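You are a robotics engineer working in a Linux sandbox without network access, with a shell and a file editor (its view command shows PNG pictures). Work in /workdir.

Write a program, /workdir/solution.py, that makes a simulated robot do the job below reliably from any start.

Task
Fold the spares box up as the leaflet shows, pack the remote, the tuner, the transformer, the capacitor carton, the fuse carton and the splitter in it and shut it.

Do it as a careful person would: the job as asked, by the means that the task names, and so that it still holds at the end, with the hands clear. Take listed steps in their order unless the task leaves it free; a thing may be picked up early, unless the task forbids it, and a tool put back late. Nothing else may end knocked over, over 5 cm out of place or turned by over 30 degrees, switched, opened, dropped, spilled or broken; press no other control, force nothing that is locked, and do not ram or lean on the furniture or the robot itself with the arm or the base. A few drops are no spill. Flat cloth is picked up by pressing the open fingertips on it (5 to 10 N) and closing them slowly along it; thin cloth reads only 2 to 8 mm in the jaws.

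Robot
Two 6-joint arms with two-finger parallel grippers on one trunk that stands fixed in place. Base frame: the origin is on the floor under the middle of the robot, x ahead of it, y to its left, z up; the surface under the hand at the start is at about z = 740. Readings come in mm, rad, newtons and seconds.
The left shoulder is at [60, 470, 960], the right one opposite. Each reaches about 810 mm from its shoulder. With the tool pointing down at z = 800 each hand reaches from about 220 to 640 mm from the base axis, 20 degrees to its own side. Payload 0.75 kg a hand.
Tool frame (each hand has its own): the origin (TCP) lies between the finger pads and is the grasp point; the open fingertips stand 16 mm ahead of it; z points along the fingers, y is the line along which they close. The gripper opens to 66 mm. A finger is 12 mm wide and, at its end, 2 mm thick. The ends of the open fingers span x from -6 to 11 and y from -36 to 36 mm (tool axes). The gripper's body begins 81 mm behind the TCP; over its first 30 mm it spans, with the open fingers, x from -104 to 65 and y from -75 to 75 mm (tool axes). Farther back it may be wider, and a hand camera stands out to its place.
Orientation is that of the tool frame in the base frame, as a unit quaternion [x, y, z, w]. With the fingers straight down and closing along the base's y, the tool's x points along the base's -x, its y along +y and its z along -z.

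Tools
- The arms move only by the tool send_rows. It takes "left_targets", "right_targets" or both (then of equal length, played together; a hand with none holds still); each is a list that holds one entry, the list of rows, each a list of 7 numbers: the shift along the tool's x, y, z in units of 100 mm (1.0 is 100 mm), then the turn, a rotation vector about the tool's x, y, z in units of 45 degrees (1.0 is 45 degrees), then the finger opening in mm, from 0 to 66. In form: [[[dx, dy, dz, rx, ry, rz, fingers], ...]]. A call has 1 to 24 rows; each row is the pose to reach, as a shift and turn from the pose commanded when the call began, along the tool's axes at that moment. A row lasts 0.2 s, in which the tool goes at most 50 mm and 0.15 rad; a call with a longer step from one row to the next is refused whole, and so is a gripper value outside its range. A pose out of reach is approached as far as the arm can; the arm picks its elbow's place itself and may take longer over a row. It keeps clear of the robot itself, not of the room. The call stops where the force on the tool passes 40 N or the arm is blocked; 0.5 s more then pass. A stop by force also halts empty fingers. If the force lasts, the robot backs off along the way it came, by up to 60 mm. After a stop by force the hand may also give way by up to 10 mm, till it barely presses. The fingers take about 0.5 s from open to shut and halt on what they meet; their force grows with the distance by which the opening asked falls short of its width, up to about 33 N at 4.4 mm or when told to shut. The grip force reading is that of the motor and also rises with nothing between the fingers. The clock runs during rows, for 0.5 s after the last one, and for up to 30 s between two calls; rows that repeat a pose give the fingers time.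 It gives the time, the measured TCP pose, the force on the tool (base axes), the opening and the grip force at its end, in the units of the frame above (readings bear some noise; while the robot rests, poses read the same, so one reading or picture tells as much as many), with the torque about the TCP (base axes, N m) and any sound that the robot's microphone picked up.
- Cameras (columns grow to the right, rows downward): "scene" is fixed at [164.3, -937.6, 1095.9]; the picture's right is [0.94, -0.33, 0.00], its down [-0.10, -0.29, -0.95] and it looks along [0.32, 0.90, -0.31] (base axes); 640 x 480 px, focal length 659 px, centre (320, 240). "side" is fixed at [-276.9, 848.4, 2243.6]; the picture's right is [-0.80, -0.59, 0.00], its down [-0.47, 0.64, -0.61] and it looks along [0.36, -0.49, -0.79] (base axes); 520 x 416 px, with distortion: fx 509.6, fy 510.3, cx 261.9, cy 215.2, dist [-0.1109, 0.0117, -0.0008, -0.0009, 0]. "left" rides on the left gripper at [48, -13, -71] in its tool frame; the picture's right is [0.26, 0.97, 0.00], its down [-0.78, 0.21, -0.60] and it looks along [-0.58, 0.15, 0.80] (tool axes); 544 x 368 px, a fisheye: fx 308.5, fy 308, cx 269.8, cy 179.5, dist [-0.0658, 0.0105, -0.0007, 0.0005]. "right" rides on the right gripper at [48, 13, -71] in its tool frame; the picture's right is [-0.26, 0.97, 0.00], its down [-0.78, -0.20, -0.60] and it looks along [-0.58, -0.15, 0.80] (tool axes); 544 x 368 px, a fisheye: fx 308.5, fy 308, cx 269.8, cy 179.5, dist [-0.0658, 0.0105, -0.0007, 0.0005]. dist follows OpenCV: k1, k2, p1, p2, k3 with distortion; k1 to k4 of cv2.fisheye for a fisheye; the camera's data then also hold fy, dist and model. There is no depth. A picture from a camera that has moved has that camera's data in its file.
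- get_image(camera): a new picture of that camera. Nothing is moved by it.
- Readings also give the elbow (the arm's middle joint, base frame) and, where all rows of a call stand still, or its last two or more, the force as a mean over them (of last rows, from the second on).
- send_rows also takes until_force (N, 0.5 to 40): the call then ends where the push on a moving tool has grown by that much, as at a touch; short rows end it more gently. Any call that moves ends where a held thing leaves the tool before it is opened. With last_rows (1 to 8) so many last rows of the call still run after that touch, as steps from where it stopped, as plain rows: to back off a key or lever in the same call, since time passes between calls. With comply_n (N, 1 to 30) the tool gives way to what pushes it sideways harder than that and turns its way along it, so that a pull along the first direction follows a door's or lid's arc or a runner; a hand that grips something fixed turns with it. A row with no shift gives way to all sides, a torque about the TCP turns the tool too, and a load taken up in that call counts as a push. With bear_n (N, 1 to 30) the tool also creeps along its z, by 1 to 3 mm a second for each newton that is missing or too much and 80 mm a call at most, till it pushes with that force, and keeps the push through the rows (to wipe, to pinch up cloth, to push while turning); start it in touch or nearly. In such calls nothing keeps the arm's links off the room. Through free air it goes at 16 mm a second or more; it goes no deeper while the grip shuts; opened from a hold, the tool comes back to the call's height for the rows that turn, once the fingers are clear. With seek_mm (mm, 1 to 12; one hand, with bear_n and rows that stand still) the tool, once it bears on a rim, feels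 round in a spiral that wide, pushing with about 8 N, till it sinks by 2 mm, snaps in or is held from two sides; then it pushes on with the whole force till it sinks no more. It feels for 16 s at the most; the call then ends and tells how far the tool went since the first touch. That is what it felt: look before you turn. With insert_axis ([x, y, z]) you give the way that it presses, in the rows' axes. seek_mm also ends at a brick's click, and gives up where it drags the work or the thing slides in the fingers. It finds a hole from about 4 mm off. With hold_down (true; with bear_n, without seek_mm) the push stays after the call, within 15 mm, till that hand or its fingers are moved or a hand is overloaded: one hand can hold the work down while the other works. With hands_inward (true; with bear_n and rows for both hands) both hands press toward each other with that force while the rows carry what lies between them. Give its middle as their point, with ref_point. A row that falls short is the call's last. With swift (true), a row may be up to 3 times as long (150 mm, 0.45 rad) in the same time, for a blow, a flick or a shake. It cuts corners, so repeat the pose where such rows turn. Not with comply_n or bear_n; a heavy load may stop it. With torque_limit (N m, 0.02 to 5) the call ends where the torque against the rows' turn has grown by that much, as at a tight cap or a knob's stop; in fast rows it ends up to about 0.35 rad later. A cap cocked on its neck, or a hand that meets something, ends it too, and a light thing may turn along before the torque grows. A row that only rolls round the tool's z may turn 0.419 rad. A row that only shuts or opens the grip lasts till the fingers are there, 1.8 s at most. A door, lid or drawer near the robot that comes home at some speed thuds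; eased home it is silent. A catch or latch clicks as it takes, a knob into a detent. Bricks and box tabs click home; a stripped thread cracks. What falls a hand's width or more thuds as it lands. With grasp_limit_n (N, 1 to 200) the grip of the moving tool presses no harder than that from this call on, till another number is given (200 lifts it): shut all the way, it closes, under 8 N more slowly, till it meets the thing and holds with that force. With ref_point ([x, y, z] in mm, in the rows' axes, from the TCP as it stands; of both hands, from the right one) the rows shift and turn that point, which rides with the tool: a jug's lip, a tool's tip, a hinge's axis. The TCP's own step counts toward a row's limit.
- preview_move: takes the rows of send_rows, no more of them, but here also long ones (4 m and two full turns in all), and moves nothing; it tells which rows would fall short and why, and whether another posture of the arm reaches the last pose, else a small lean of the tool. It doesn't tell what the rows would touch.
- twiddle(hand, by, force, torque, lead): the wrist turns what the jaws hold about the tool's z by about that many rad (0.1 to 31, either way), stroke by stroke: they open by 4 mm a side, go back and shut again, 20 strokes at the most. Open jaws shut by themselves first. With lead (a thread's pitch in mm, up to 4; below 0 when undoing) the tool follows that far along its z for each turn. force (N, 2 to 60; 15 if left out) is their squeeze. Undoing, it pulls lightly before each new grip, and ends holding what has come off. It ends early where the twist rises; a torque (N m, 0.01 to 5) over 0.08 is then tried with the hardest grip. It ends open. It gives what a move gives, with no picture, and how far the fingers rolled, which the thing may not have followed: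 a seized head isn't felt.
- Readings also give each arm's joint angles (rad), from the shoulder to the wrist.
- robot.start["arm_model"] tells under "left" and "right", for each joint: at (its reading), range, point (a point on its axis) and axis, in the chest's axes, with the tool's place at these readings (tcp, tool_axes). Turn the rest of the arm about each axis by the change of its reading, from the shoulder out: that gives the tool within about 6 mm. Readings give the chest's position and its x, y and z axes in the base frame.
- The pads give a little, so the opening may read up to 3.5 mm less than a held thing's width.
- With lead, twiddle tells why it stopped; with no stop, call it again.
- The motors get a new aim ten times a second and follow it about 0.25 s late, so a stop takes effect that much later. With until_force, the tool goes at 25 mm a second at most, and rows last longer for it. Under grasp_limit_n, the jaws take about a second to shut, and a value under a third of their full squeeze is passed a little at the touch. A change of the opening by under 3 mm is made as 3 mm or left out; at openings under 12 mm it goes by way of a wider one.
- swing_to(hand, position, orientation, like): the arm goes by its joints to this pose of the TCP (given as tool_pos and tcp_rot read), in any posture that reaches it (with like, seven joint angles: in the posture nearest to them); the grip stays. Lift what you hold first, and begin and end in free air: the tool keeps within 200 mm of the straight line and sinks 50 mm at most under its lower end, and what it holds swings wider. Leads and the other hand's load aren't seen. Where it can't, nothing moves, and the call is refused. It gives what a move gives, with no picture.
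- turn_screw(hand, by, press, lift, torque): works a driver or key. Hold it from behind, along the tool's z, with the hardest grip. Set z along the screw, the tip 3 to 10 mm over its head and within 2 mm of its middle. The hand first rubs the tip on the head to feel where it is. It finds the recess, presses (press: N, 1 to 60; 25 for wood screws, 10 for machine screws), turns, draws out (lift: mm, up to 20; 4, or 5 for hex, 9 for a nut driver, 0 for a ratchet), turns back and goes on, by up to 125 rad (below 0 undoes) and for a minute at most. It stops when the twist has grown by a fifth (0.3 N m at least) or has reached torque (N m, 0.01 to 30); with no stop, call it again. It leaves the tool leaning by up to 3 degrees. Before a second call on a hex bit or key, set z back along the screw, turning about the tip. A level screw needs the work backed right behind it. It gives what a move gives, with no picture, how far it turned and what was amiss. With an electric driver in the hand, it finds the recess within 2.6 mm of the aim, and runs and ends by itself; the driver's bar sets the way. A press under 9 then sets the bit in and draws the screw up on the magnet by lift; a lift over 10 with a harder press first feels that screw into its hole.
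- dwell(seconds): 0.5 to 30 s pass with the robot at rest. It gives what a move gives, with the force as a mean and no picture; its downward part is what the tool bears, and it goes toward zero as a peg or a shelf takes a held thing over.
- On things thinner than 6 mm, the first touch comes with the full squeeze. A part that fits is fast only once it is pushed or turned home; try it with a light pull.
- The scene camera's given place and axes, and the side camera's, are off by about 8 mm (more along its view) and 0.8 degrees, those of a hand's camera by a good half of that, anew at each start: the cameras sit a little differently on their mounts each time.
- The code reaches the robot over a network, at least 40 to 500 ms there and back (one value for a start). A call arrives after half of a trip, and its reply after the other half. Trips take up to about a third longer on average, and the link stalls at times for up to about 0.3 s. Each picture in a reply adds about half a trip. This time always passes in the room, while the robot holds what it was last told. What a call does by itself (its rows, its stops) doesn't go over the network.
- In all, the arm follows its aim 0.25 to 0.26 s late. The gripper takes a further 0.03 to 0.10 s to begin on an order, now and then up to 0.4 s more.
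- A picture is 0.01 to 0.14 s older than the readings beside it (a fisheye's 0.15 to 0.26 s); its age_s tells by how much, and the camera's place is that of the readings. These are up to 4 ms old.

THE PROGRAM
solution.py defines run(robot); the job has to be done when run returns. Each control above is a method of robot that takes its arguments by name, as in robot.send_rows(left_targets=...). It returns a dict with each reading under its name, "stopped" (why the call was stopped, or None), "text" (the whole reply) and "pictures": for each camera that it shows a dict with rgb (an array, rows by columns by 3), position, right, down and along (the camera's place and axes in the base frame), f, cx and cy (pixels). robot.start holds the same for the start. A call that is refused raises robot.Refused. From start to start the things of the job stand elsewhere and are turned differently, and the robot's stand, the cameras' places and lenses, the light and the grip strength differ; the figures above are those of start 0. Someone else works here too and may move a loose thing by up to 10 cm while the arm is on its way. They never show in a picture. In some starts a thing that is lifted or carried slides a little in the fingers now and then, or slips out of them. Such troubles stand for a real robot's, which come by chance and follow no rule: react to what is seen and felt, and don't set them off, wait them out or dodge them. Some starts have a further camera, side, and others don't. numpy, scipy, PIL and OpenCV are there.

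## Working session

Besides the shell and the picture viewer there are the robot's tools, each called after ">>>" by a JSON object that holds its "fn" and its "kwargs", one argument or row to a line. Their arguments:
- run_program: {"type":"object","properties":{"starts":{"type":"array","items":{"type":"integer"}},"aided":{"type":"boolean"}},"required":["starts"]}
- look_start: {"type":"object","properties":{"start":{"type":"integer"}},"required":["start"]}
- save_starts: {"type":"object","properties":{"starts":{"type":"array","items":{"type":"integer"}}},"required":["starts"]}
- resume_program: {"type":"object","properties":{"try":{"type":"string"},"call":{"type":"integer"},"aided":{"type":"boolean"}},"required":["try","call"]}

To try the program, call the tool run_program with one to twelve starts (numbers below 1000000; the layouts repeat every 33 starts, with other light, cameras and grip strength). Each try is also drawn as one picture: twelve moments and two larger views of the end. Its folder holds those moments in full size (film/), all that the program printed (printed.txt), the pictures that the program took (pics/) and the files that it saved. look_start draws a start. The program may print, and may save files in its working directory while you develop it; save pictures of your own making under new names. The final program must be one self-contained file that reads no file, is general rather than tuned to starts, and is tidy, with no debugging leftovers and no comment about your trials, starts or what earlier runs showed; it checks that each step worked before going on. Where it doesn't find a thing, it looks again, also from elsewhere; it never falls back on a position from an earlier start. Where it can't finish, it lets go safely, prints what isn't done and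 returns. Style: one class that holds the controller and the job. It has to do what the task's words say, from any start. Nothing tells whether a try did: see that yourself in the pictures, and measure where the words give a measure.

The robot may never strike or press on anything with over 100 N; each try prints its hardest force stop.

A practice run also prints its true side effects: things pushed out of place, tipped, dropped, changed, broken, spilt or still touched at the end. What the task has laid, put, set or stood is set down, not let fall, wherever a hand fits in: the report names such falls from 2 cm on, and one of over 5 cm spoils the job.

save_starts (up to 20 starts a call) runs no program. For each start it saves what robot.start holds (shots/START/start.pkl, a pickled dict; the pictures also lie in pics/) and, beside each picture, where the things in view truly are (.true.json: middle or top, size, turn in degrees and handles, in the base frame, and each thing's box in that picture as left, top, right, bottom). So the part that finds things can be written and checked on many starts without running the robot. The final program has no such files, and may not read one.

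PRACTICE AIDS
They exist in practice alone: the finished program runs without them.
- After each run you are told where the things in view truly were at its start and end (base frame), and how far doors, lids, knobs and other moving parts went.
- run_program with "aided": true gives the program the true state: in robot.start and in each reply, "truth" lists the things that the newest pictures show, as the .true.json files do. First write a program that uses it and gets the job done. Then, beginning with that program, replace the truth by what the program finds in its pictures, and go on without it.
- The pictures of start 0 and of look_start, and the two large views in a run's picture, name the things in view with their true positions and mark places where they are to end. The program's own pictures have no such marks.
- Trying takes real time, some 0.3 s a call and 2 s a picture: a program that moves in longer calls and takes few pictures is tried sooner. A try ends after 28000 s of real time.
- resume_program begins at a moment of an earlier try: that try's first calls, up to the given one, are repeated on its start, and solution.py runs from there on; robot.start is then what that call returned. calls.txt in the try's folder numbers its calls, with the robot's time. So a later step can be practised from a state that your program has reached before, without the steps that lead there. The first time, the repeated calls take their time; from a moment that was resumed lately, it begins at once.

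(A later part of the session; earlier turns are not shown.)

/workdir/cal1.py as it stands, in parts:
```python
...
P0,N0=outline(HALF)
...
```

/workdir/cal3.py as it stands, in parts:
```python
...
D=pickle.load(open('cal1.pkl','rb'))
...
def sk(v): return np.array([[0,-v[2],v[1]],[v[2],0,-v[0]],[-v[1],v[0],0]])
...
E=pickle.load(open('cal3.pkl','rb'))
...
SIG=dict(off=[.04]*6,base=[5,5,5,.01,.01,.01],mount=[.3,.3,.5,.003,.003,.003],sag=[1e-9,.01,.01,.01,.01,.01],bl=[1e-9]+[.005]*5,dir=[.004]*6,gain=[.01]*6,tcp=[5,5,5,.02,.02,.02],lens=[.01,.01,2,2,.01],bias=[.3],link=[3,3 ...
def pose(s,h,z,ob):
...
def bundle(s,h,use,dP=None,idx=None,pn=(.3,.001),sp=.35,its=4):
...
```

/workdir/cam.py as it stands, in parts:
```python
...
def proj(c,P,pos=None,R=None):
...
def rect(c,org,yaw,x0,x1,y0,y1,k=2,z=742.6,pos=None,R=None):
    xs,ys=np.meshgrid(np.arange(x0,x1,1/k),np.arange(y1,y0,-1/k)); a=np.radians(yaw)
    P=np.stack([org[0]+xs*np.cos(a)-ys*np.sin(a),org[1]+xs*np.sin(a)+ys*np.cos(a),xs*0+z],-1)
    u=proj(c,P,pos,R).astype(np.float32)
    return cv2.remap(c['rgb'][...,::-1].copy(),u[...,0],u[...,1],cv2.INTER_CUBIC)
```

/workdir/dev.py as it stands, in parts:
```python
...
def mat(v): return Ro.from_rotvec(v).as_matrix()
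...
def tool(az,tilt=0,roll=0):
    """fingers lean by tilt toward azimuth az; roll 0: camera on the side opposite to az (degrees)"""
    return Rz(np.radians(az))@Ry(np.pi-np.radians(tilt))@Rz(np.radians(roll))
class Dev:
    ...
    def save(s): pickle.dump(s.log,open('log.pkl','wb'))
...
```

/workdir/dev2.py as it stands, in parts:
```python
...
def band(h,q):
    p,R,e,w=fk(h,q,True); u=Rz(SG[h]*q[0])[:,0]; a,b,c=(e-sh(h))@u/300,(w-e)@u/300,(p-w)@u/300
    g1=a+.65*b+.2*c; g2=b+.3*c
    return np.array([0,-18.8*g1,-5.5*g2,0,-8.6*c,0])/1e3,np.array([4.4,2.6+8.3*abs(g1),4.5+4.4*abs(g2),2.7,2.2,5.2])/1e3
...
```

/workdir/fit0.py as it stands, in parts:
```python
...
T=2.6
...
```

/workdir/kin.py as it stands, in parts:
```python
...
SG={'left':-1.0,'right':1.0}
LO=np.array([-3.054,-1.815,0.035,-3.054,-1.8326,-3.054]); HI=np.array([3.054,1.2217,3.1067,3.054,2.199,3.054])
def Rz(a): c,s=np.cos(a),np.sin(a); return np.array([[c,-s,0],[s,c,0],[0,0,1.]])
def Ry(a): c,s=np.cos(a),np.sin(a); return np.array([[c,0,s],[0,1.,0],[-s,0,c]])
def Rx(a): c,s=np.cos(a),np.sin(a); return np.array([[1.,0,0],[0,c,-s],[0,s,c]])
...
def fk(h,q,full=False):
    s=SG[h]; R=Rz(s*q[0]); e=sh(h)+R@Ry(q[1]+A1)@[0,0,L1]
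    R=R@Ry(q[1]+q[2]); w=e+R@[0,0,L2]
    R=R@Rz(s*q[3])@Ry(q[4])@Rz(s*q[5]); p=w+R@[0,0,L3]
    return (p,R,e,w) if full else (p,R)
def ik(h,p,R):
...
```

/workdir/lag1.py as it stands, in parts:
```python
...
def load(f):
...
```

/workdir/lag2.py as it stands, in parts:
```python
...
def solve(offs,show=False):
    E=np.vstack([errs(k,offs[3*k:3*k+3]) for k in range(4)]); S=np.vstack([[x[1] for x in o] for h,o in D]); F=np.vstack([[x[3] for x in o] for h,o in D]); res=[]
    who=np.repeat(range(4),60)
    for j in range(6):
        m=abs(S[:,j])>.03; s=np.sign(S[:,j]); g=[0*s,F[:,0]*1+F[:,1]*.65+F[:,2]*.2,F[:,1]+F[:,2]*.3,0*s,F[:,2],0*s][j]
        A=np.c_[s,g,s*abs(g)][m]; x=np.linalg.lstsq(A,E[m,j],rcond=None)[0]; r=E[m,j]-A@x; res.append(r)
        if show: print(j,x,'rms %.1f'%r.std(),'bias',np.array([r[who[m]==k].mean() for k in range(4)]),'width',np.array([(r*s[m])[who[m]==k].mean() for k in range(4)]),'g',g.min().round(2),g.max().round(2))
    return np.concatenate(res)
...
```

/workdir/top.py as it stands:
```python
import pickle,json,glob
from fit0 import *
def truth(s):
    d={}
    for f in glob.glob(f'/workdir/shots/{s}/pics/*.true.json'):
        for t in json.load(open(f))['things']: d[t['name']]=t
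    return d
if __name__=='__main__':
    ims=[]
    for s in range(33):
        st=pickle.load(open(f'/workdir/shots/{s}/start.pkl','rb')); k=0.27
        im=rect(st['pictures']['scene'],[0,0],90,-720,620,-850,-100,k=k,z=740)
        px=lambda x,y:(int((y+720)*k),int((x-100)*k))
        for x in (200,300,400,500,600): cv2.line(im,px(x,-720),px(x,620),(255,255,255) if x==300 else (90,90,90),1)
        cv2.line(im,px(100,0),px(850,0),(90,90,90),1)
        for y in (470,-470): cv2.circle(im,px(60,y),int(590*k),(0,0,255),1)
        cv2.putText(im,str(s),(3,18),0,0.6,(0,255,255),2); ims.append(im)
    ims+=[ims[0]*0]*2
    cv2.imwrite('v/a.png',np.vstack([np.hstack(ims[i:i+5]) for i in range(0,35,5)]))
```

View /workdir/v/m.png

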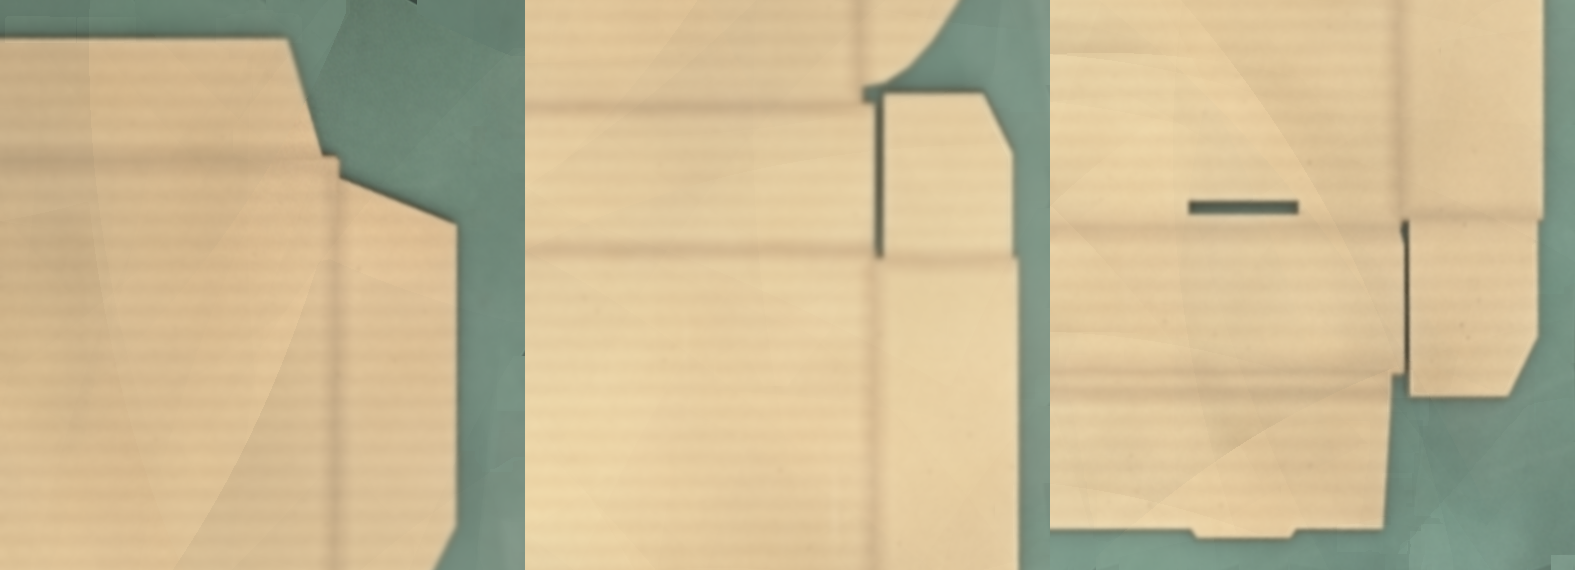

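```bash
cd /workdir
cat > leaf.py <<'E'
from cal3 import *
for k in E:
    for ob in E[k]: ob['Q'][:,2]=742.6
dP=np.load('dP4.npy'); CAMS={}
for s in (0,9,20):
    L=pickle.load(open(f'runs/044_start{s}/log.pkl','rb')); CAMS[s]=[]
    for h in SG:
        z,_,K,_=bundle(s,h,['off','base','mount','box','bias'],dP)
        for c in [r['pictures'][h] for nm,kw,r in L if nm=='get_image' and h in r['pictures']]:
            p,R,*_=pose(s,h,z,dict(q=c['q'][h],g=np.zeros(6),dir=c['dir'])); CAMS[s].append((h,c,p,R))
pickle.dump(CAMS,open('cams.pkl','wb'))
E
python3 leaf.py; cat > leaf2.py <<'E'
from cal1 import *
CAMS=pickle.load(open('cams.pkl','rb')); ims=[]
for s in (0,9,20):
    ys,vs=np.meshgrid(np.arange(350,-450,-2.),np.arange(330,-30,-2.))
    def views(x,a,yaw=0,ys=ys,vs=vs):
        P=np.stack([x+vs*np.sin(a)+ys*yaw,ys,740+vs*np.cos(a)],-1); V=[]
        for h,c,p,R in CAMS[s]:
            if R[0,2]<.2: continue
            u=proj(c,P,p,R).astype(np.float32); v=cv2.remap(c['rgb'],u[...,0],u[...,1],cv2.INTER_LINEAR).astype(np.float32); v[v.max(-1)<60]=np.nan; V.append(v)
        return np.array(V)
    from scipy.optimize import minimize
    y0={0:-49,9:5,20:-119}[s]; Y,Vv=np.meshgrid(np.arange(y0+120,y0-120,-4.),np.arange(150,10,-4.))
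    def cost(z):
        V=views(z[0],np.radians(z[1]),z[2]/100,Y,Vv)[...,2]; V/=np.nanmean(V,(1,2),keepdims=True); return np.nanmean(np.nanstd(V,0))
    b=min((cost((x,a,0)),x,a) for x in range(540,720,12) for a in (15,25,35,45)); r=minimize(cost,[b[1],b[2],.5],method='Nelder-Mead'); print(s,r.x,r.fun)
    ims.append(np.nan_to_num(np.nanmedian(views(r.x[0],np.radians(r.x[1]),r.x[2]/100),0))[...,::-1].astype(np.uint8))
cv2.imwrite('v/m.png',np.hstack(ims))
E
python3 -W ignore leaf2.py
```

```text
0 [676.9  31.    0.5] 0.17605693638324738
9 [685.7  28.5   0.4] 0.17525061964988708
20 [689.1  28.8   0.5] 0.2284853160381317
```

View /workdir/v/m.png

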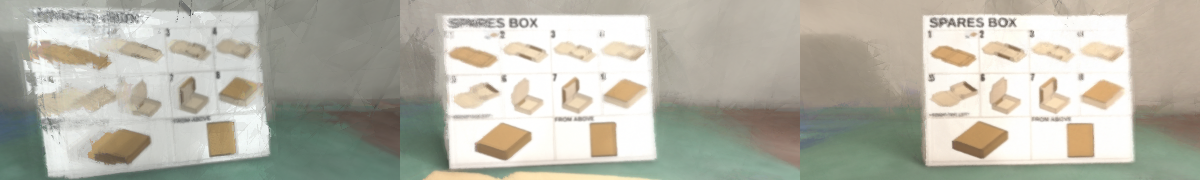

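```bash
cd /workdir
python3 - <<'E'
from cal1 import *
ims=[]
for s in (0,26,9,2):
    st=pickle.load(open(f'shots/{s}/start.pkl','rb')); ims.append(st['pictures']['scene']['rgb'][...,::-1])
cv2.imwrite('v/m.png',np.vstack([np.hstack(ims[:2]),np.hstack(ims[2:])]))
E
grep -h -o "stopped[^.]*platform[^.]*\|[a-z ]*platform[^.]*" runs/*/log.txt | sort | uniq -c | head -5
```

```text
(no output)
```

View /workdir/v/m.png

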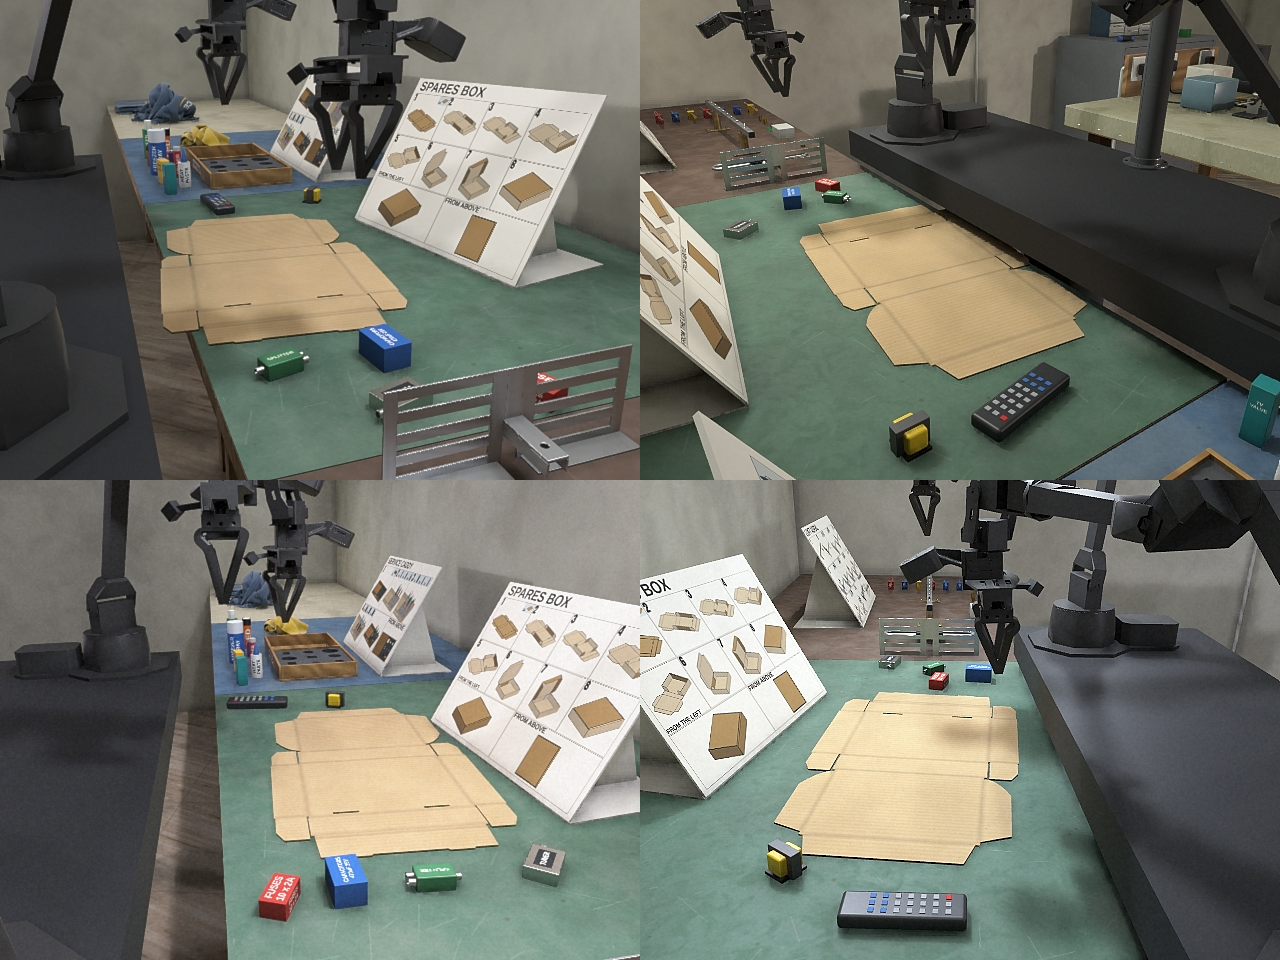

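```bash
cd /workdir && cat > plat.py <<'E'
from cal1 import *
CAMS=pickle.load(open('cams.pkl','rb')); ims=[]
for z in (833,):
  for s in (0,9):
    V=[]
    for h,c,p,R in CAMS[s]:
        if R[0,2]<-.2:
            v=rect(c,[0,0],90,-300,300,-330,-80,k=1.3,z=z,pos=p,R=R).astype(np.float32); v[v.max(-1)<1]=np.nan; V.append(v)
    im=np.nan_to_num(np.nanpercentile(V,60,0)); im=np.uint8(255*(im/255)**.6)
    for x in range(100,320,20): cv2.line(im,(0,int((x-80)*1.3)),(12 if x%100 else 40,int((x-80)*1.3)),(0,0,255),1)
    ims.append(im)
cv2.imwrite('v/m.png',np.hstack(ims))
for h in SG:
    m=np.percentile([c['rgb'].max(-1) for k,c,p,R in CAMS[0] if k==h],80,0)<75; np.save('mask_'+h,cv2.dilate(np.uint8(m),np.ones((15,15))))
E
python3 -W ignore plat.py
cat > design.py <<'E'
from cal3 import *
from dev import tool
from top import truth
rng=np.random.default_rng(int(sys.argv[1])); c=E[0,'left'][0]['c']; MK={h:np.load(f'mask_{h}.npy') for h in SG}
BODY=np.array([[0,35,16],[0,-35,16],[0,75,-81],[0,-75,-81],[-104,0,-81],[75,0,-81],[130,0,-140],[0,0,-200]],float)
def safe(h,q,z=830):
    p,R=fk(h,q); B=p+BODY@R.T
    return B[:,2].min()>z and (B[:,0]>200-np.maximum(B[:,2]-870,0)*2).all() and (B[:,0]<525+(B[:,2]-740)*.5).all() and (abs(B[:,1])<330+np.maximum(B[:,2]-930,0)*8).all()
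def mk(h,t): s=-SG[h]; return np.array([t[0],s*t[1],t[2]]),Ry(-np.radians(t[4]))@Rx(-s*np.radians(t[5]))@tool(-s*t[3])
def see(h,P,p,R):
    u=proj(c,P,p,R); ok=(u[:,0]>8)&(u[:,0]<536)&(u[:,1]>8)&(u[:,1]<360)&((P-p)@R[:,2]>0); i=np.clip(u,0,[543,367]).astype(int); return ok&(MK[h][i[:,1],i[:,0]]==0),u
LAY=[truth(s)['spares box'] for s in (2,3,9,26,12,20)]; use=['off','base','mount']; SIG['mount']=[2.7]*3+[.005]*3; SIG['off']=[.015,.007,.005,.045,.035,.04]; sg=np.concatenate([SIG[k] for k in use]+[[50,50,.3]])
z0={k:np.zeros(len(v)) for k,v in SIG.items()}
for h in SG: D[0,h]['xm']=np.zeros(6); D[0,h]['o']=np.array([390,-100,740.])
ob=lambda q:dict(q=q,g=np.zeros(6),dir=np.zeros(6))
Z={'left':np.array([[x,y,755] for x in range(200,700,40) for y in range(140,600,40)],float),'right':np.array([[x,y,755] for x in range(200,700,40) for y in range(-660,-100,40)],float)}
def info(t):
    out=[];cov=[]
    for h in SG:
        q=ik(h,*mk(h,t))
        if q is None or q[4]<.45 or (q<LO+.2).any() or (q>HI-.2).any() or q[2]<.75 or not safe(h,q): return None
        p,R,J,*_=pose(0,h,z0,ob(q)); A=np.hstack([J[k] for k in use+['box']])*sg; Hs=[]
        for b in LAY:
            Rb=Rz(np.radians(b['yaw'])); P=P0@Rb.T+[*b['centre'][:2],742.6]; N=N0@Rb.T; ok,u=see(h,P,p,R); ok&=P[:,0]>200+np.maximum(200-p[0],0); P,N,u=P[ok],N[ok],u[ok]
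            d=proj(c,P+np.cross(N,[0,0,1.]),p,R)-u; n=np.c_[d[:,1],-d[:,0]]; n/=np.linalg.norm(n,axis=1)[:,None]
            g=np.stack([((proj(c,P+e*.01,p,R)-u)*n).sum(1)*100 for e in np.eye(3)],1); Jc=np.c_[g,np.cross(P-p,g)]; H=Jc.T@Jc/.8**2*(len(P)>40)
            Hs.append(A.T@H@np.linalg.solve(np.eye(6)+np.diag([.16]*3+[1.5e-6]*3)@H,A))
        out.append(Hs); cov.append(see(h,Z[h],p,R)[0]&(np.linalg.norm(Z[h]-p,axis=1)<500))
    return np.array(out),np.concatenate(cov),q
Wk=[]
for h in SG:
    s=-SG[h]; Js=[]
    for t in [(390,-50,755,90,0,30),(250,0,755,90,0,20),(520,0,755,90,0,35),(390,50,755,60,0,30),(390,130,755,0,0,0),(390,-50,755,0,0,0),(390,180,755,0,0,30),(300,400,755,0,0,0),(550,400,755,60,0,0),(390,200,850,90,0,55)]:
        q=ik(h,*mk(h,t)); p,R,J,pt,Rt,_=pose(0,h,z0,ob(q)); J['mount']*=0; A=np.hstack([J[k] for k in use+['box']])*sg; Js.append(A[:3]-sk(pt-p)@A[3:])
    Wk.append(np.vstack(Js))
def score(S,show=False):
    H=sum(x[1][0] for x in S); v=0
    for l in range(len(LAY)):
        F=np.eye(39); ix=[np.r_[:18,36:39],np.r_[18:39]]
        for k in (0,1): F[np.ix_(ix[k],ix[k])]+=H[k,l]
        C=np.linalg.inv(F); e=[np.einsum('ij,jk,ik->i',Wk[k],C[np.ix_(ix[k],ix[k])],Wk[k]).reshape(-1,3) for k in (0,1)]; v+=np.mean(e)*3/len(LAY)
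        if show: print(np.sqrt(e[0].sum(1)),np.sqrt(e[1].sum(1)))
    n=sum(x[1][1]*1 for x in S)
    if show: print('unseen',(n==0).mean(),'once',(n==1).mean())
    return np.sqrt(v)+10*(n==0).mean()+2*(n==1).mean()
def draw(): return (rng.integers(25,56)*10,rng.integers(-5,52)*10,rng.integers(85,108)*10,rng.integers(-6,13)*15,rng.integers(-5,5)*5,rng.integers(-5,10)*5)
C=[]
while len(C)<1500:
    t=draw(); i=info(t)
    if i: C.append((t,i))
for n in (7,9):
    S=C[:n]
    for r in range(2):
        for k in range(n): S[k]=min(C,key=lambda x:score(S[:k]+[x]+S[k+1:]))
    print(n,score(S,True)); print([tuple(map(int,x[0])) for x in S])
E
OMP_NUM_THREADS=1 python3 design.py 1 > v/d1.txt & OMP_NUM_THREADS=1 python3 design.py 2 > v/d2.txt; wait; cat v/d1.txt v/d2.txt
```

```text
Traceback (most recent call last):
  File "/workdir/design.py", line 34, in <module>
    q=ik(h,*mk(h,t)); p,R,J,pt,Rt,_=pose(0,h,z0,ob(q)); J['mount']*=0; A=np.hstack([J[k] for k in use+['box']])*sg; Js.append(A[:3]-sk(pt-p)@A[3:])
                                    ~~~~^^^^^^^^^^^^^^
  File "/workdir/cal3.py", line 24, in pose
    q,g=ob['q'],ob['g']/GR; F=dict(off=np.ones(6),sag=g,bl=np.tanh(g/.05),dir=ob['dir'],gain=q-[.8,0,1.7,0,1.4,0],s1=np.sin(q),c1=np.cos(q))
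                                                                                             ~^~~~~~~~~~~~~~~~~~~
TypeError: unsupported operand type(s) for -: 'NoneType' and 'list'
Traceback (most recent call last):
  File "/workdir/design.py", line 34, in <module>
    q=ik(h,*mk(h,t)); p,R,J,pt,Rt,_=pose(0,h,z0,ob(q)); J['mount']*=0; A=np.hstack([J[k] for k in use+['box']])*sg; Js.append(A[:3]-sk(pt-p)@A[3:])
                                    ~~~~^^^^^^^^^^^^^^
  File "/workdir/cal3.py", line 24, in pose
    q,g=ob['q'],ob['g']/GR; F=dict(off=np.ones(6),sag=g,bl=np.tanh(g/.05),dir=ob['dir'],gain=q-[.8,0,1.7,0,1.4,0],s1=np.sin(q),c1=np.cos(q))
                                                                                             ~^~~~~~~~~~~~~~~~~~~
TypeError: unsupported operand type(s) for -: 'NoneType' and 'list'
```

View /workdir/v/m.png

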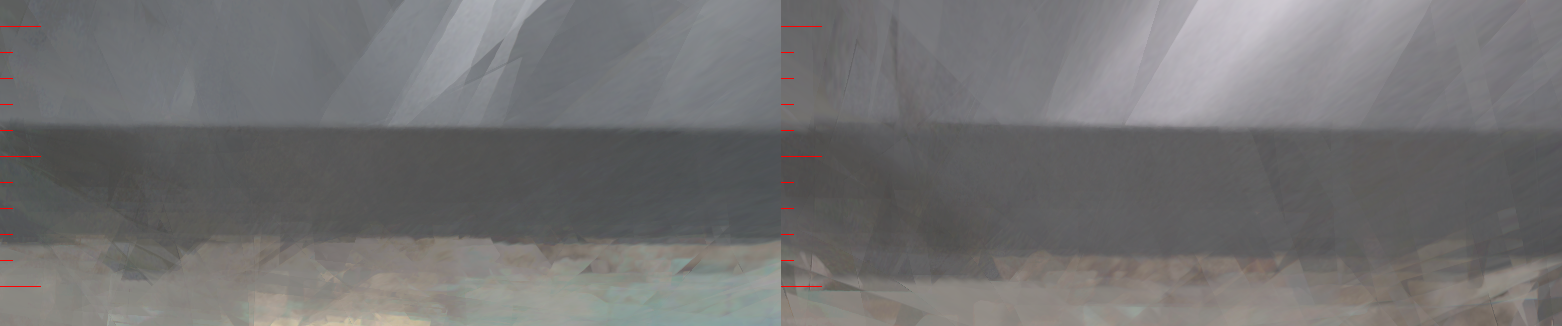

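```bash
cd /workdir && sed -i 's/(390,-50,755,90,0,30),(250,0,755,90,0,20),(520,0,755,90,0,35),(390,50,755,60,0,30),(390,130,755,0,0,0),(390,-50,755,0,0,0)/(390,-50,755,90,0,35),(250,0,755,90,0,20),(520,0,755,90,0,38),(390,50,755,60,0,30),(390,130,755,0,0,0),(390,30,755,0,0,0)/' design.py
OMP_NUM_THREADS=1 python3 design.py 1 > v/d1.txt & OMP_NUM_THREADS=1 python3 design.py 2 > v/d2.txt; wait; cat v/d1.txt v/d2.txt
```

```text
[0.9 1.1 1.  0.9 0.9 0.9 1.  1.2 1.2 1. ] [0.7 0.8 0.7 0.7 0.7 0.7 0.7 0.8 0.8 0.7]
[0.8 0.9 0.8 0.8 0.8 0.8 0.9 1.1 1.  0.9] [0.8 1.  0.9 0.8 0.9 0.9 0.9 1.2 1.  0.9]
[0.8 0.9 0.7 0.7 0.7 0.8 0.8 0.9 0.8 0.8] [0.9 1.  0.9 0.8 0.8 0.9 0.9 1.1 1.  0.9]
[0.8 0.9 0.9 0.8 0.8 0.8 0.8 1.1 1.  0.9] [0.9 1.1 1.  0.9 0.9 0.9 0.9 1.3 1.1 1. ]
[0.9 1.1 1.  0.9 0.9 0.9 1.  1.2 1.1 1. ] [0.8 0.9 0.8 0.7 0.7 0.8 0.8 0.9 0.8 0.8]
[0.8 1.  0.8 0.8 0.8 0.8 0.8 1.1 1.  0.9] [0.7 0.8 0.7 0.7 0.7 0.7 0.7 0.9 0.8 0.8]
unseen 0.0 once 0.07100591715976332
7 1.0322001574804058
[(500, 500, 1040, 135, 0, -25), (530, 510, 1030, -60, 5, 45), (310, 230, 950, 30, -5, -25), (500, 360, 970, 150, -10, -5), (260, 510, 990, -15, -10, 40), (460, -40, 860, 120, -5, 40), (310, 150, 930, -30, 0, 40)]
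[0.8 0.9 0.8 0.7 0.7 0.7 0.8 1.  0.9 0.8] [0.7 0.7 0.7 0.6 0.6 0.6 0.6 0.7 0.7 0.6]
[0.7 0.8 0.7 0.6 0.6 0.7 0.7 0.8 0.8 0.7] [0.7 0.8 0.7 0.6 0.6 0.6 0.7 0.8 0.8 0.7]
[0.7 0.7 0.7 0.6 0.6 0.6 0.6 0.7 0.7 0.6] [0.7 0.8 0.7 0.7 0.6 0.7 0.7 0.8 0.8 0.7]
[0.7 0.7 0.7 0.6 0.6 0.6 0.6 0.8 0.8 0.7] [0.7 0.8 0.7 0.7 0.6 0.7 0.7 0.8 0.8 0.7]
[0.8 0.9 0.8 0.7 0.7 0.7 0.8 1.  0.9 0.8] [0.7 0.8 0.7 0.6 0.6 0.6 0.6 0.7 0.8 0.6]
[0.7 0.7 0.7 0.6 0.6 0.6 0.6 0.7 0.7 0.6] [0.7 0.7 0.7 0.6 0.6 0.6 0.6 0.7 0.7 0.6]
unseen 0.0 once 0.03254437869822485
9 0.7745645581420374
[(500, 500, 1040, 135, 0, -25), (520, 440, 990, -60, 0, 0), (270, 130, 930, 15, -15, -25), (390, 340, 990, 135, 20, -25), (480, 490, 990, 60, -10, 45), (530, 120, 950, -90, -25, 45), (250, 460, 1020, -75, 10, 40), (310, 150, 930, -30, 0, 40), (310, -50, 880, 45, 10, 25)]
[0.9 1.  0.9 0.9 0.8 0.8 0.9 1.1 1.  0.9] [0.7 0.7 0.7 0.7 0.6 0.7 0.7 0.7 0.8 0.7]
[0.9 0.9 0.9 0.8 0.7 0.8 0.8 1.  1.  0.9] [0.8 0.9 0.8 0.8 0.7 0.8 0.8 1.  0.9 0.9]
[0.9 0.9 0.8 0.8 0.7 0.8 0.8 0.9 0.8 0.8] [1.  1.  1.  0.9 0.8 0.9 0.9 1.1 1.  0.9]
[0.9 0.9 0.9 0.8 0.7 0.8 0.8 1.  1.  0.9] [1.  1.  1.  0.9 0.8 0.9 0.9 1.2 1.2 1. ]
[0.9 0.9 1.  0.8 0.8 0.8 0.9 1.2 1.  0.9] [0.7 0.8 0.7 0.7 0.6 0.7 0.7 0.8 0.8 0.7]
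[0.8 0.8 0.9 0.7 0.7 0.7 0.8 0.9 0.8 0.8] [0.8 0.8 0.8 0.7 0.7 0.7 0.7 0.9 0.8 0.8]
unseen 0.0 once 0.047337278106508875
7 0.9504788995414395
[(490, 470, 1010, -90, 15, 40), (400, 200, 900, 180, 20, -20), (300, 140, 870, 0, -5, -10), (280, 10, 940, 105, 20, 30), (430, 460, 1050, -15, -15, 20), (270, 500, 1000, 60, -25, -25), (520, 400, 990, 120, -10, 40)]
[0.7 0.8 0.7 0.6 0.6 0.6 0.7 0.8 0.8 0.7] [0.7 0.8 0.7 0.7 0.6 0.7 0.6 0.7 0.7 0.6]
[0.7 0.8 0.7 0.6 0.6 0.6 0.7 0.8 0.8 0.7] [0.8 0.8 0.8 0.7 0.7 0.7 0.7 0.9 0.8 0.8]
[0.6 0.7 0.6 0.6 0.6 0.6 0.6 0.7 0.6 0.6] [0.7 0.7 0.7 0.6 0.6 0.6 0.6 0.8 0.8 0.6]
[0.8 0.8 0.8 0.7 0.6 0.7 0.7 0.8 0.8 0.7] [0.8 0.9 0.8 0.7 0.6 0.7 0.7 0.8 0.9 0.7]
[0.7 0.7 0.7 0.6 0.6 0.6 0.7 0.9 0.8 0.7] [0.7 0.8 0.7 0.7 0.6 0.7 0.7 0.7 0.7 0.6]
[0.7 0.7 0.7 0.6 0.6 0.6 0.6 0.7 0.7 0.6] [0.7 0.8 0.7 0.7 0.6 0.7 0.7 0.7 0.7 0.7]
unseen 0.0 once 0.005917159763313609
9 0.7118902607063098
[(490, 470, 1010, -90, 15, 40), (270, 500, 1000, 60, -25, -25), (310, 190, 880, 120, 20, -20), (430, 460, 1050, -15, -15, 20), (300, 490, 1060, 75, -15, -5), (320, 450, 970, 75, 20, 40), (340, 90, 860, -15, 20, 5), (430, 280, 910, 180, -25, -20), (440, -20, 930, -90, -15, 45)]
```

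```bash
cd /workdir && cat > lag3.py <<'E'
from dev2 import *
from scipy.optimize import least_squares
for s in (0,9,20):
    L=pickle.load(open(f'runs/044_start{s}/log.pkl','rb'))
    for h in SG:
        O=[]
        for nm,kw,r in L:
            if 'qc_'+h in r: qc=r['qc_'+h]; qs=q6(r[h+'_joint angles'])
            if nm=='get_image' and h in r['pictures']: c=r['pictures'][h]; O.append((qc,c['q'][h],c['dir'],qs))
        def res(o,show=False):
            E=[];A=[];B=[]
            for qc,q,d,qs in O:
                p,R=fk(h,qc); c,hw=band(h,q); E.append(ik(h,p+o[:3],mat(o[3:]/1e3)@R)-q); A.append(hw*d); B.append(c)
            E,A,B=map(np.array,(E,A,B)); r0=(E-A-B)*1e3; k=((E-B)*A).sum(0)/(A*A).sum(0); r=(E-B-A*k)*1e3
            if show: print(s,h,o,'rms0',r0.std(0),'scale',k*10,'rms',r.std(0),'mean',r.mean(0),'creep',np.abs([x[1]-x[3] for x in O]).mean(0)*1e3)
            return r.ravel()
        res(least_squares(res,np.zeros(6),loss='soft_l1').x,True)
P=np.array([[pickle.load(open(f'shots/{s}/start.pkl','rb'))[h+'_tool_pos'] for h in SG] for s in range(33)]); print(P.min(0),P.max(0))
E
python3 lag3.py
```

```text
0 left [-0.8  0.5  2.5 -0.1 -2.1 -4.7] rms0 [2.  3.8 6.7 3.6 4.3 4. ] scale [11.6  9.6  6.3  9.1 -0.1  9.9] rms [2.  3.8 5.9 3.6 3.7 4. ] mean [-0.6  0.6 -0.8  0.  -0.   0.3] creep [0.1 0.7 1.2 0.4 0.6 0.3]
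0 right [-1.2 -0.1 -2.  -0.3 -2.4  5.2] rms0 [2.6 3.5 5.8 4.2 3.9 4.8] scale [ 7.   9.1  6.9  9.   2.2 11.2] rms [2.2 3.4 5.1 4.2 3.5 4.8] mean [-0.3 -0.1  0.6 -0.5 -0.1  0.3] creep [0.3 0.4 0.7 0.4 0.3 0.2]
9 left [-1.4 -0.3 -0.7  2.1  0.5 -4.8] rms0 [2.  2.7 3.7 3.4 3.4 3.8] scale [ 9.   9.3  9.   7.6  2.2 11.1] rms [1.9 2.6 3.6 3.3 2.9 3.8] mean [-0.6  0.5  0.8 -0.1  0.2 -0.8] creep [0.1 0.5 0.9 0.6 0.6 0.5]
9 right [-1.7 -0.3 -1.4 -3.4  0.8  3.7] rms0 [2.4 2.8 5.  4.2 4.1 4.5] scale [ 6.1 10.1  8.6 10.6  7.3  7. ] rms [1.7 2.8 4.9 4.2 4.1 4.2] mean [-0.6  0.4  0.7  0.1  0.4  1.2] creep [0.2 0.5 1.2 0.4 0.5 0.3]
20 left [-0.6 -0.2  1.8  2.7 -1.4 -6. ] rms0 [2.3 3.4 5.2 3.1 3.9 4.3] scale [ 7.8  9.2  8.4 11.8  4.   9.8] rms [2.1 3.2 5.1 3.1 3.7 4.3] mean [-0.8  0.3  0.4  0.3  0.2  0.2] creep [0.1 0.3 0.9 0.5 0.2 0.3]
20 right [-1.6 -0.7 -3.5 -4.  -0.9  3.5] rms0 [3.2 3.7 5.4 3.4 4.5 3.7] scale [8.5 9.4 8.3 9.4 5.4 8.3] rms [3.2 3.7 5.2 3.4 4.3 3.6] mean [-0.7  0.1  0.4 -0.2  0.2  0.5] creep [0.2 0.5 1.  0.5 0.7 0.5]
[[ 275.6  -53.9  940.3]
 [ 173.4 -809.1  968.4]] [[ 389.5  178.8 1075.8]
 [ 458.1 -106.5 1074. ]]
```

```bash
cd /workdir
cat > col.py <<'E'
from cal1 import *
from top import truth
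np.set_printoptions(precision=2,suppress=True,linewidth=200)
for s in range(0,33,2):
    st=pickle.load(open(f'shots/{s}/start.pkl','rb')); b=truth(s)['spares box']; o=''
    for h in SG:
        c=st['pictures'][h]; im=cv2.GaussianBlur(c['rgb'].astype(np.float32),(0,0),1.2); L=np.log(im+8); a,bb=L[...,0]-L[...,1],L[...,2]-L[...,1]
        m=(a<-.1)&(bb<0.02)&(im[...,1]>60); k=(a>.02)&(bb<-.15)&(im[...,0]>130)
        f=lambda m:np.array([np.median(a[m]),np.median(bb[m])]) if m.sum()>500 else np.zeros(2)*np.nan
        o+=' | mat %s sd %.2f %.2f G %3d card %s R %3d'%(f(m),a[m].std(),bb[m].std(),np.median(im[m][:,1]) if m.sum() else 0,f(k)-f(m),np.median(im[k][:,0]) if k.sum() else 0)
    print(s,o)
C=pickle.load(open('cams.pkl','rb'))
for s in (0,20):
  for h,c,p,R in C[s][:44:5]:
        im=cv2.GaussianBlur(c['rgb'].astype(np.float32),(0,0),1.2); L=np.log(im+8); a,bb=L[...,0]-L[...,1],L[...,2]-L[...,1]
        m=(a<-.1)&(bb<0.02)&(im[...,1]>60); k=(a>.02)&(bb<-.15)&(im[...,0]>130); print(s,f(m),f(k),np.median(im[m][:,1]),np.median(im[k][:,0]))
E
python3 -W ignore col.py
```

```text
0  | mat [-0.23 -0.1 ] sd 0.03 0.02 G 113 card [ 0.35 -0.12] R 194 | mat [-0.23 -0.09] sd 0.03 0.02 G 157 card [ 0.34 -0.13] R 247
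2  | mat [-0.33 -0.04] sd 0.06 0.02 G 136 card [ 0.37 -0.14] R 180 | mat [-0.2  -0.09] sd 0.03 0.02 G 163 card [ 0.24 -0.09] R 222
4  | mat [-0.21 -0.16] sd 0.05 0.02 G 147 card [ 0.29 -0.1 ] R 238 | mat [-0.18 -0.14] sd 0.03 0.02 G 173 card [ 0.25 -0.09] R 245
6  | mat [-0.23 -0.1 ] sd 0.03 0.02 G 123 card [ 0.34 -0.12] R 207 | mat [-0.26 -0.07] sd 0.04 0.02 G 122 card [ 0.34 -0.12] R 185
8  | mat [-0.19 -0.14] sd 0.04 0.02 G 121 card [ 0.35 -0.12] R 219 | mat [-0.22 -0.12] sd 0.03 0.02 G 145 card [ 0.34 -0.12] R 227
10  | mat [-0.21 -0.08] sd 0.02 0.01 G 124 card [ 0.35 -0.12] R 209 | mat [-0.22 -0.08] sd 0.03 0.02 G 148 card [ 0.33 -0.14] R 235
12  | mat [-0.24 -0.08] sd 0.03 0.01 G 114 card [ 0.36 -0.12] R 202 | mat [-0.17 -0.08] sd 0.03 0.02 G 145 card [ 0.34 -0.13] R 239
14  | mat [-0.2  -0.16] sd 0.02 0.02 G 113 card [ 0.35 -0.11] R 204 | mat [-0.18 -0.14] sd 0.03 0.02 G 146 card [ 0.32 -0.13] R 230
16  | mat [-0.23 -0.12] sd 0.03 0.02 G 109 card [ 0.36 -0.12] R 190 | mat [-0.18 -0.27] sd 0.03 0.03 G 207 card [0.32 0.02] R 184
18  | mat [-0.23 -0.13] sd 0.03 0.02 G 118 card [ 0.35 -0.12] R 208 | mat [-0.19 -0.12] sd 0.03 0.02 G 135 card [ 0.34 -0.12] R 212
20  | mat [-0.16 -0.15] sd 0.05 0.02 G 148 card [ 0.29 -0.1 ] R 253 | mat [-0.14 -0.14] sd 0.03 0.02 G 168 card [ 0.24 -0.11] R 254
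22  | mat [-0.26 -0.11] sd 0.03 0.02 G 116 card [ 0.35 -0.12] R 207 | mat [-0.22 -0.11] sd 0.04 0.02 G 147 card [ 0.34 -0.13] R 224
24  | mat [-0.22 -0.13] sd 0.03 0.01 G 115 card [ 0.35 -0.11] R 205 | mat [-0.19 -0.15] sd 0.03 0.02 G 122 card [ 0.33 -0.12] R 207
26  | mat [-0.21 -0.14] sd 0.03 0.02 G 122 card [ 0.34 -0.12] R 207 | mat [-0.22 -0.13] sd 0.02 0.02 G 138 card [ 0.33 -0.12] R 227
28  | mat [-0.22 -0.1 ] sd 0.02 0.02 G 146 card [ 0.34 -0.11] R 234 | mat [-0.2  -0.08] sd 0.02 0.02 G 148 card [ 0.33 -0.12] R 234
30  | mat [-0.23 -0.1 ] sd 0.03 0.02 G 131 card [ 0.33 -0.12] R 229 | mat [-0.21 -0.09] sd 0.03 0.02 G 157 card [ 0.3  -0.12] R 242
32  | mat [-0.25 -0.07] sd 0.03 0.02 G 105 card [ 0.35 -0.12] R 185 | mat [-0.24 -0.06] sd 0.04 0.02 G 141 card [ 0.33 -0.14] R 206
0 [-0.24 -0.1 ] [ 0.12 -0.22] 108.22881 184.65259
0 [-0.23 -0.1 ] [ 0.11 -0.22] 106.80405 174.93073
0 [-0.23 -0.1 ] [ 0.11 -0.22] 127.56434 205.23582
0 [-0.22 -0.09] [ 0.11 -0.22] 134.90935 204.21448
0 [-0.21 -0.09] [ 0.12 -0.22] 139.53111 196.49838
0 [-0.22 -0.09] [ 0.12 -0.22] 119.36341 191.15677
0 [-0.24 -0.1 ] [ 0.12 -0.22] 98.354385 167.45502
0 [-0.23 -0.1 ] [ 0.11 -0.22] 123.3858 193.69203
0 [-0.23 -0.09] [ 0.11 -0.22] 133.78062 182.59734
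20 [-0.16 -0.14] [ 0.14 -0.26] 154.24106 252.62643
20 [-0.14 -0.13] [ 0.13 -0.25] 163.89243 244.90424
20 [-0.14 -0.13] [ 0.11 -0.24] 152.37076 253.27696
20 [-0.13 -0.13] [ 0.05 -0.25] 182.93518 253.90045
20 [-0.15 -0.14] [ 0.15 -0.26] 153.19933 249.9889
20 [-0.15 -0.15] [ 0.13 -0.25] 150.86717 253.02249
20 [-0.14 -0.13] [ 0.13 -0.25] 154.18448 230.12756
20 [-0.12 -0.12] [ 0.13 -0.25] 163.2091 252.54144
20 [-0.16 -0.15] [ 0.14 -0.25] 150.03104 248.21422
```

```bash
cd /workdir && python3 - <<'E'
import pickle,glob,re,collections
K=collections.OrderedDict()
for f in sorted(glob.glob('runs/0[0-4]*/log.pkl')):
    if '044' in f: continue
    try: L=pickle.load(open(f,'rb'))
    except Exception as e: continue
    base=set(L[0][2]) if 'left_tool_pos' in L[0][2] else set()
    for nm,kw,r in L[1:]:
        for k,v in r.items():
            if k.startswith('qc_') or k in('text','pictures','truth') or (k in base and k!='stopped') or v is None: continue
            K.setdefault((k[:40],re.sub(r'[-\d.]+','#',str(v))[:45]),(f[5:8],k,str(v)[:330]))
for v in K.values(): print(v)
E
cat dry.py lg lf
```

```text
('005', 'left_mean force', '[2.36, -2.28, -0.2]')
('005', 'right_mean force', '[-2.29, -1.88, -0.53]')
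('005', "left joints allow a turn about the tool's z of", '[2.967, -2.967]')
('005', "right joints allow a turn about the tool's z of", '[2.967, -3.142]')
('005', 'taken', '')
('005', 'stopped', 'stopped in row 2 (right hand): the force on the tool passed its limit at 40 N (the readings are from after the stop); the commanded pose is now the measured one')
('005', 'stops so far', '1, the hardest at 40 N')
('005', 'stopped in row 2 (right hand)', 'the force on the tool passed its limit at 40 N (the readings are from after the stop); the commanded pose is now the measured one')
('005', 'stopped in row 9 (right hand)', "the force on the tool changed by as much as was asked; the commanded pose now lies on the row's line, as far along as the tool got")
('010', 'right hand out of reach, approached as far as the arm can', "row 5 (row 5: the arm can't take that pose from this posture; short by 5.0 mm and 0.035 rad)")
('012', 'left hand out of reach, approached as far as the arm can', "row 1 (row 1: the arm would meet the robot's body; short by 5.0 mm and 0.017 rad)")
('016', 'stopped', 'stopped in row 6 (left hand): the arm was blocked (hand on something outside); the commanded pose is now the measured one')
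('016', 'right hand out of reach, approached as far as the arm can', 'row 6 (row 6: the arm would meet the other arm; short by 3.0 mm and 0.052 rad)')
('016', 'stops so far', '1')
('016', 'stopped in row 6 (left hand)', 'the arm was blocked (hand on something outside); the commanded pose is now the measured one')
('034', 'heard', 'click, click')
('041', 'stopped', 'stopped in row 5 (right hand): the arm was blocked (hand on the other arm); the commanded pose is now the measured one')
('041', 'the right wrist leant on something, up to 42 N', '')
('041', 'hardest press of base, trunk or arm so far', '42 N')
('041', 'stopped in row 5 (right hand)', 'the arm was blocked (hand on the other arm); the commanded pose is now the measured one')
# kinematic dry run: checks reach/limits/row sizes with a perfect robot
import pickle,sys,os,copy
from dev2 import *
import dev2
class Fake:
    Refused=RuntimeError
    def __init__(s,n,t=None):
        s.start=pickle.load(open(f'/workdir/shots/{n}/start.pkl','rb'))
        import top; s.start['truth']=list(top.truth(n).values()); s.s=dict(s.start); s.c={h:(np.array(s.s[h+'_tool_pos'])+[2,0,9],tool(0)) for h in SG}; s.t=0
        if t: s.start['time_s']=t; s.c=pickle.load(open('/workdir/st/%.1f.pkl'%t,'rb'))['cmd']; s.s['truth']=s.start['truth']=[]
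    def send_rows(s,**kw):
        for h in SG:
            if h+'_targets' in kw:
                p0,R0=s.c[h]; pp,Rp=p0,R0
                for r in kw[h+'_targets'][0]:
                    p,R=p0+R0@r[:3]*100,R0@mat(np.array(r[3:6])*np.pi/4)
                    assert np.linalg.norm(p-pp)<50 and np.linalg.norm(rv(Rp.T@R))<.15,'step'; pp,Rp=p,R
                s.c[h]=(p,R); q=ik(h,p,R); q=q-band(h,q)[0]; p,R=fk(h,q); n=len(kw[h+'_targets'][0])
                s.s[h+'_tool_pos']=p; s.s[h+'_tcp_rot']=Ro.from_matrix(R).as_quat(); s.s[h+'_joint angles']=np.insert(q,2,0)
        s.t+=n*.2+1; s.s['time_s']=-1
        return dict(s.s)
    def get_image(s,camera): s.t+=2; return {'pictures':{camera:dict(s.start['pictures'][camera])},'stopped':None}
    def dwell(s,seconds): s.t+=seconds; return dict(s.s)
dev2.Dev2.ang=lambda s,n:{'back wall':50 if s.bR[0,0]<.5 else 15,'lid':25}.get(n,90)
f=Fake(int(sys.argv[1]),float(sys.argv[2]) if len(sys.argv)>2 else None); os.chdir('/tmp'); import solution; solution.run(f); print('dry ok, s:',f.t)
#!/bin/bash
d=$(ls -d runs/${1:-*}* | tail -1); [ -z "$1" ] && d=$(ls -d runs/* | tail -1); cut -c1-${W:-190} $d/log.txt | sed -E 's/ [a-zW]+=-?0(\.[0-9])?\b//g' | sed 's/\[ */[/g; s/  */ /g; s/\.0,/,/g'
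#!/bin/bash
W=${W:-200} ./lg $2 | grep -E "pic|KEPT|stop|reach|heard|${1:-XXXX}" | sed -E 's/ (iW|Wt|fW|ls|rs|rbe|lbe|lfe|rfe)=[0-9.]+//g; s/pic scene//'
```

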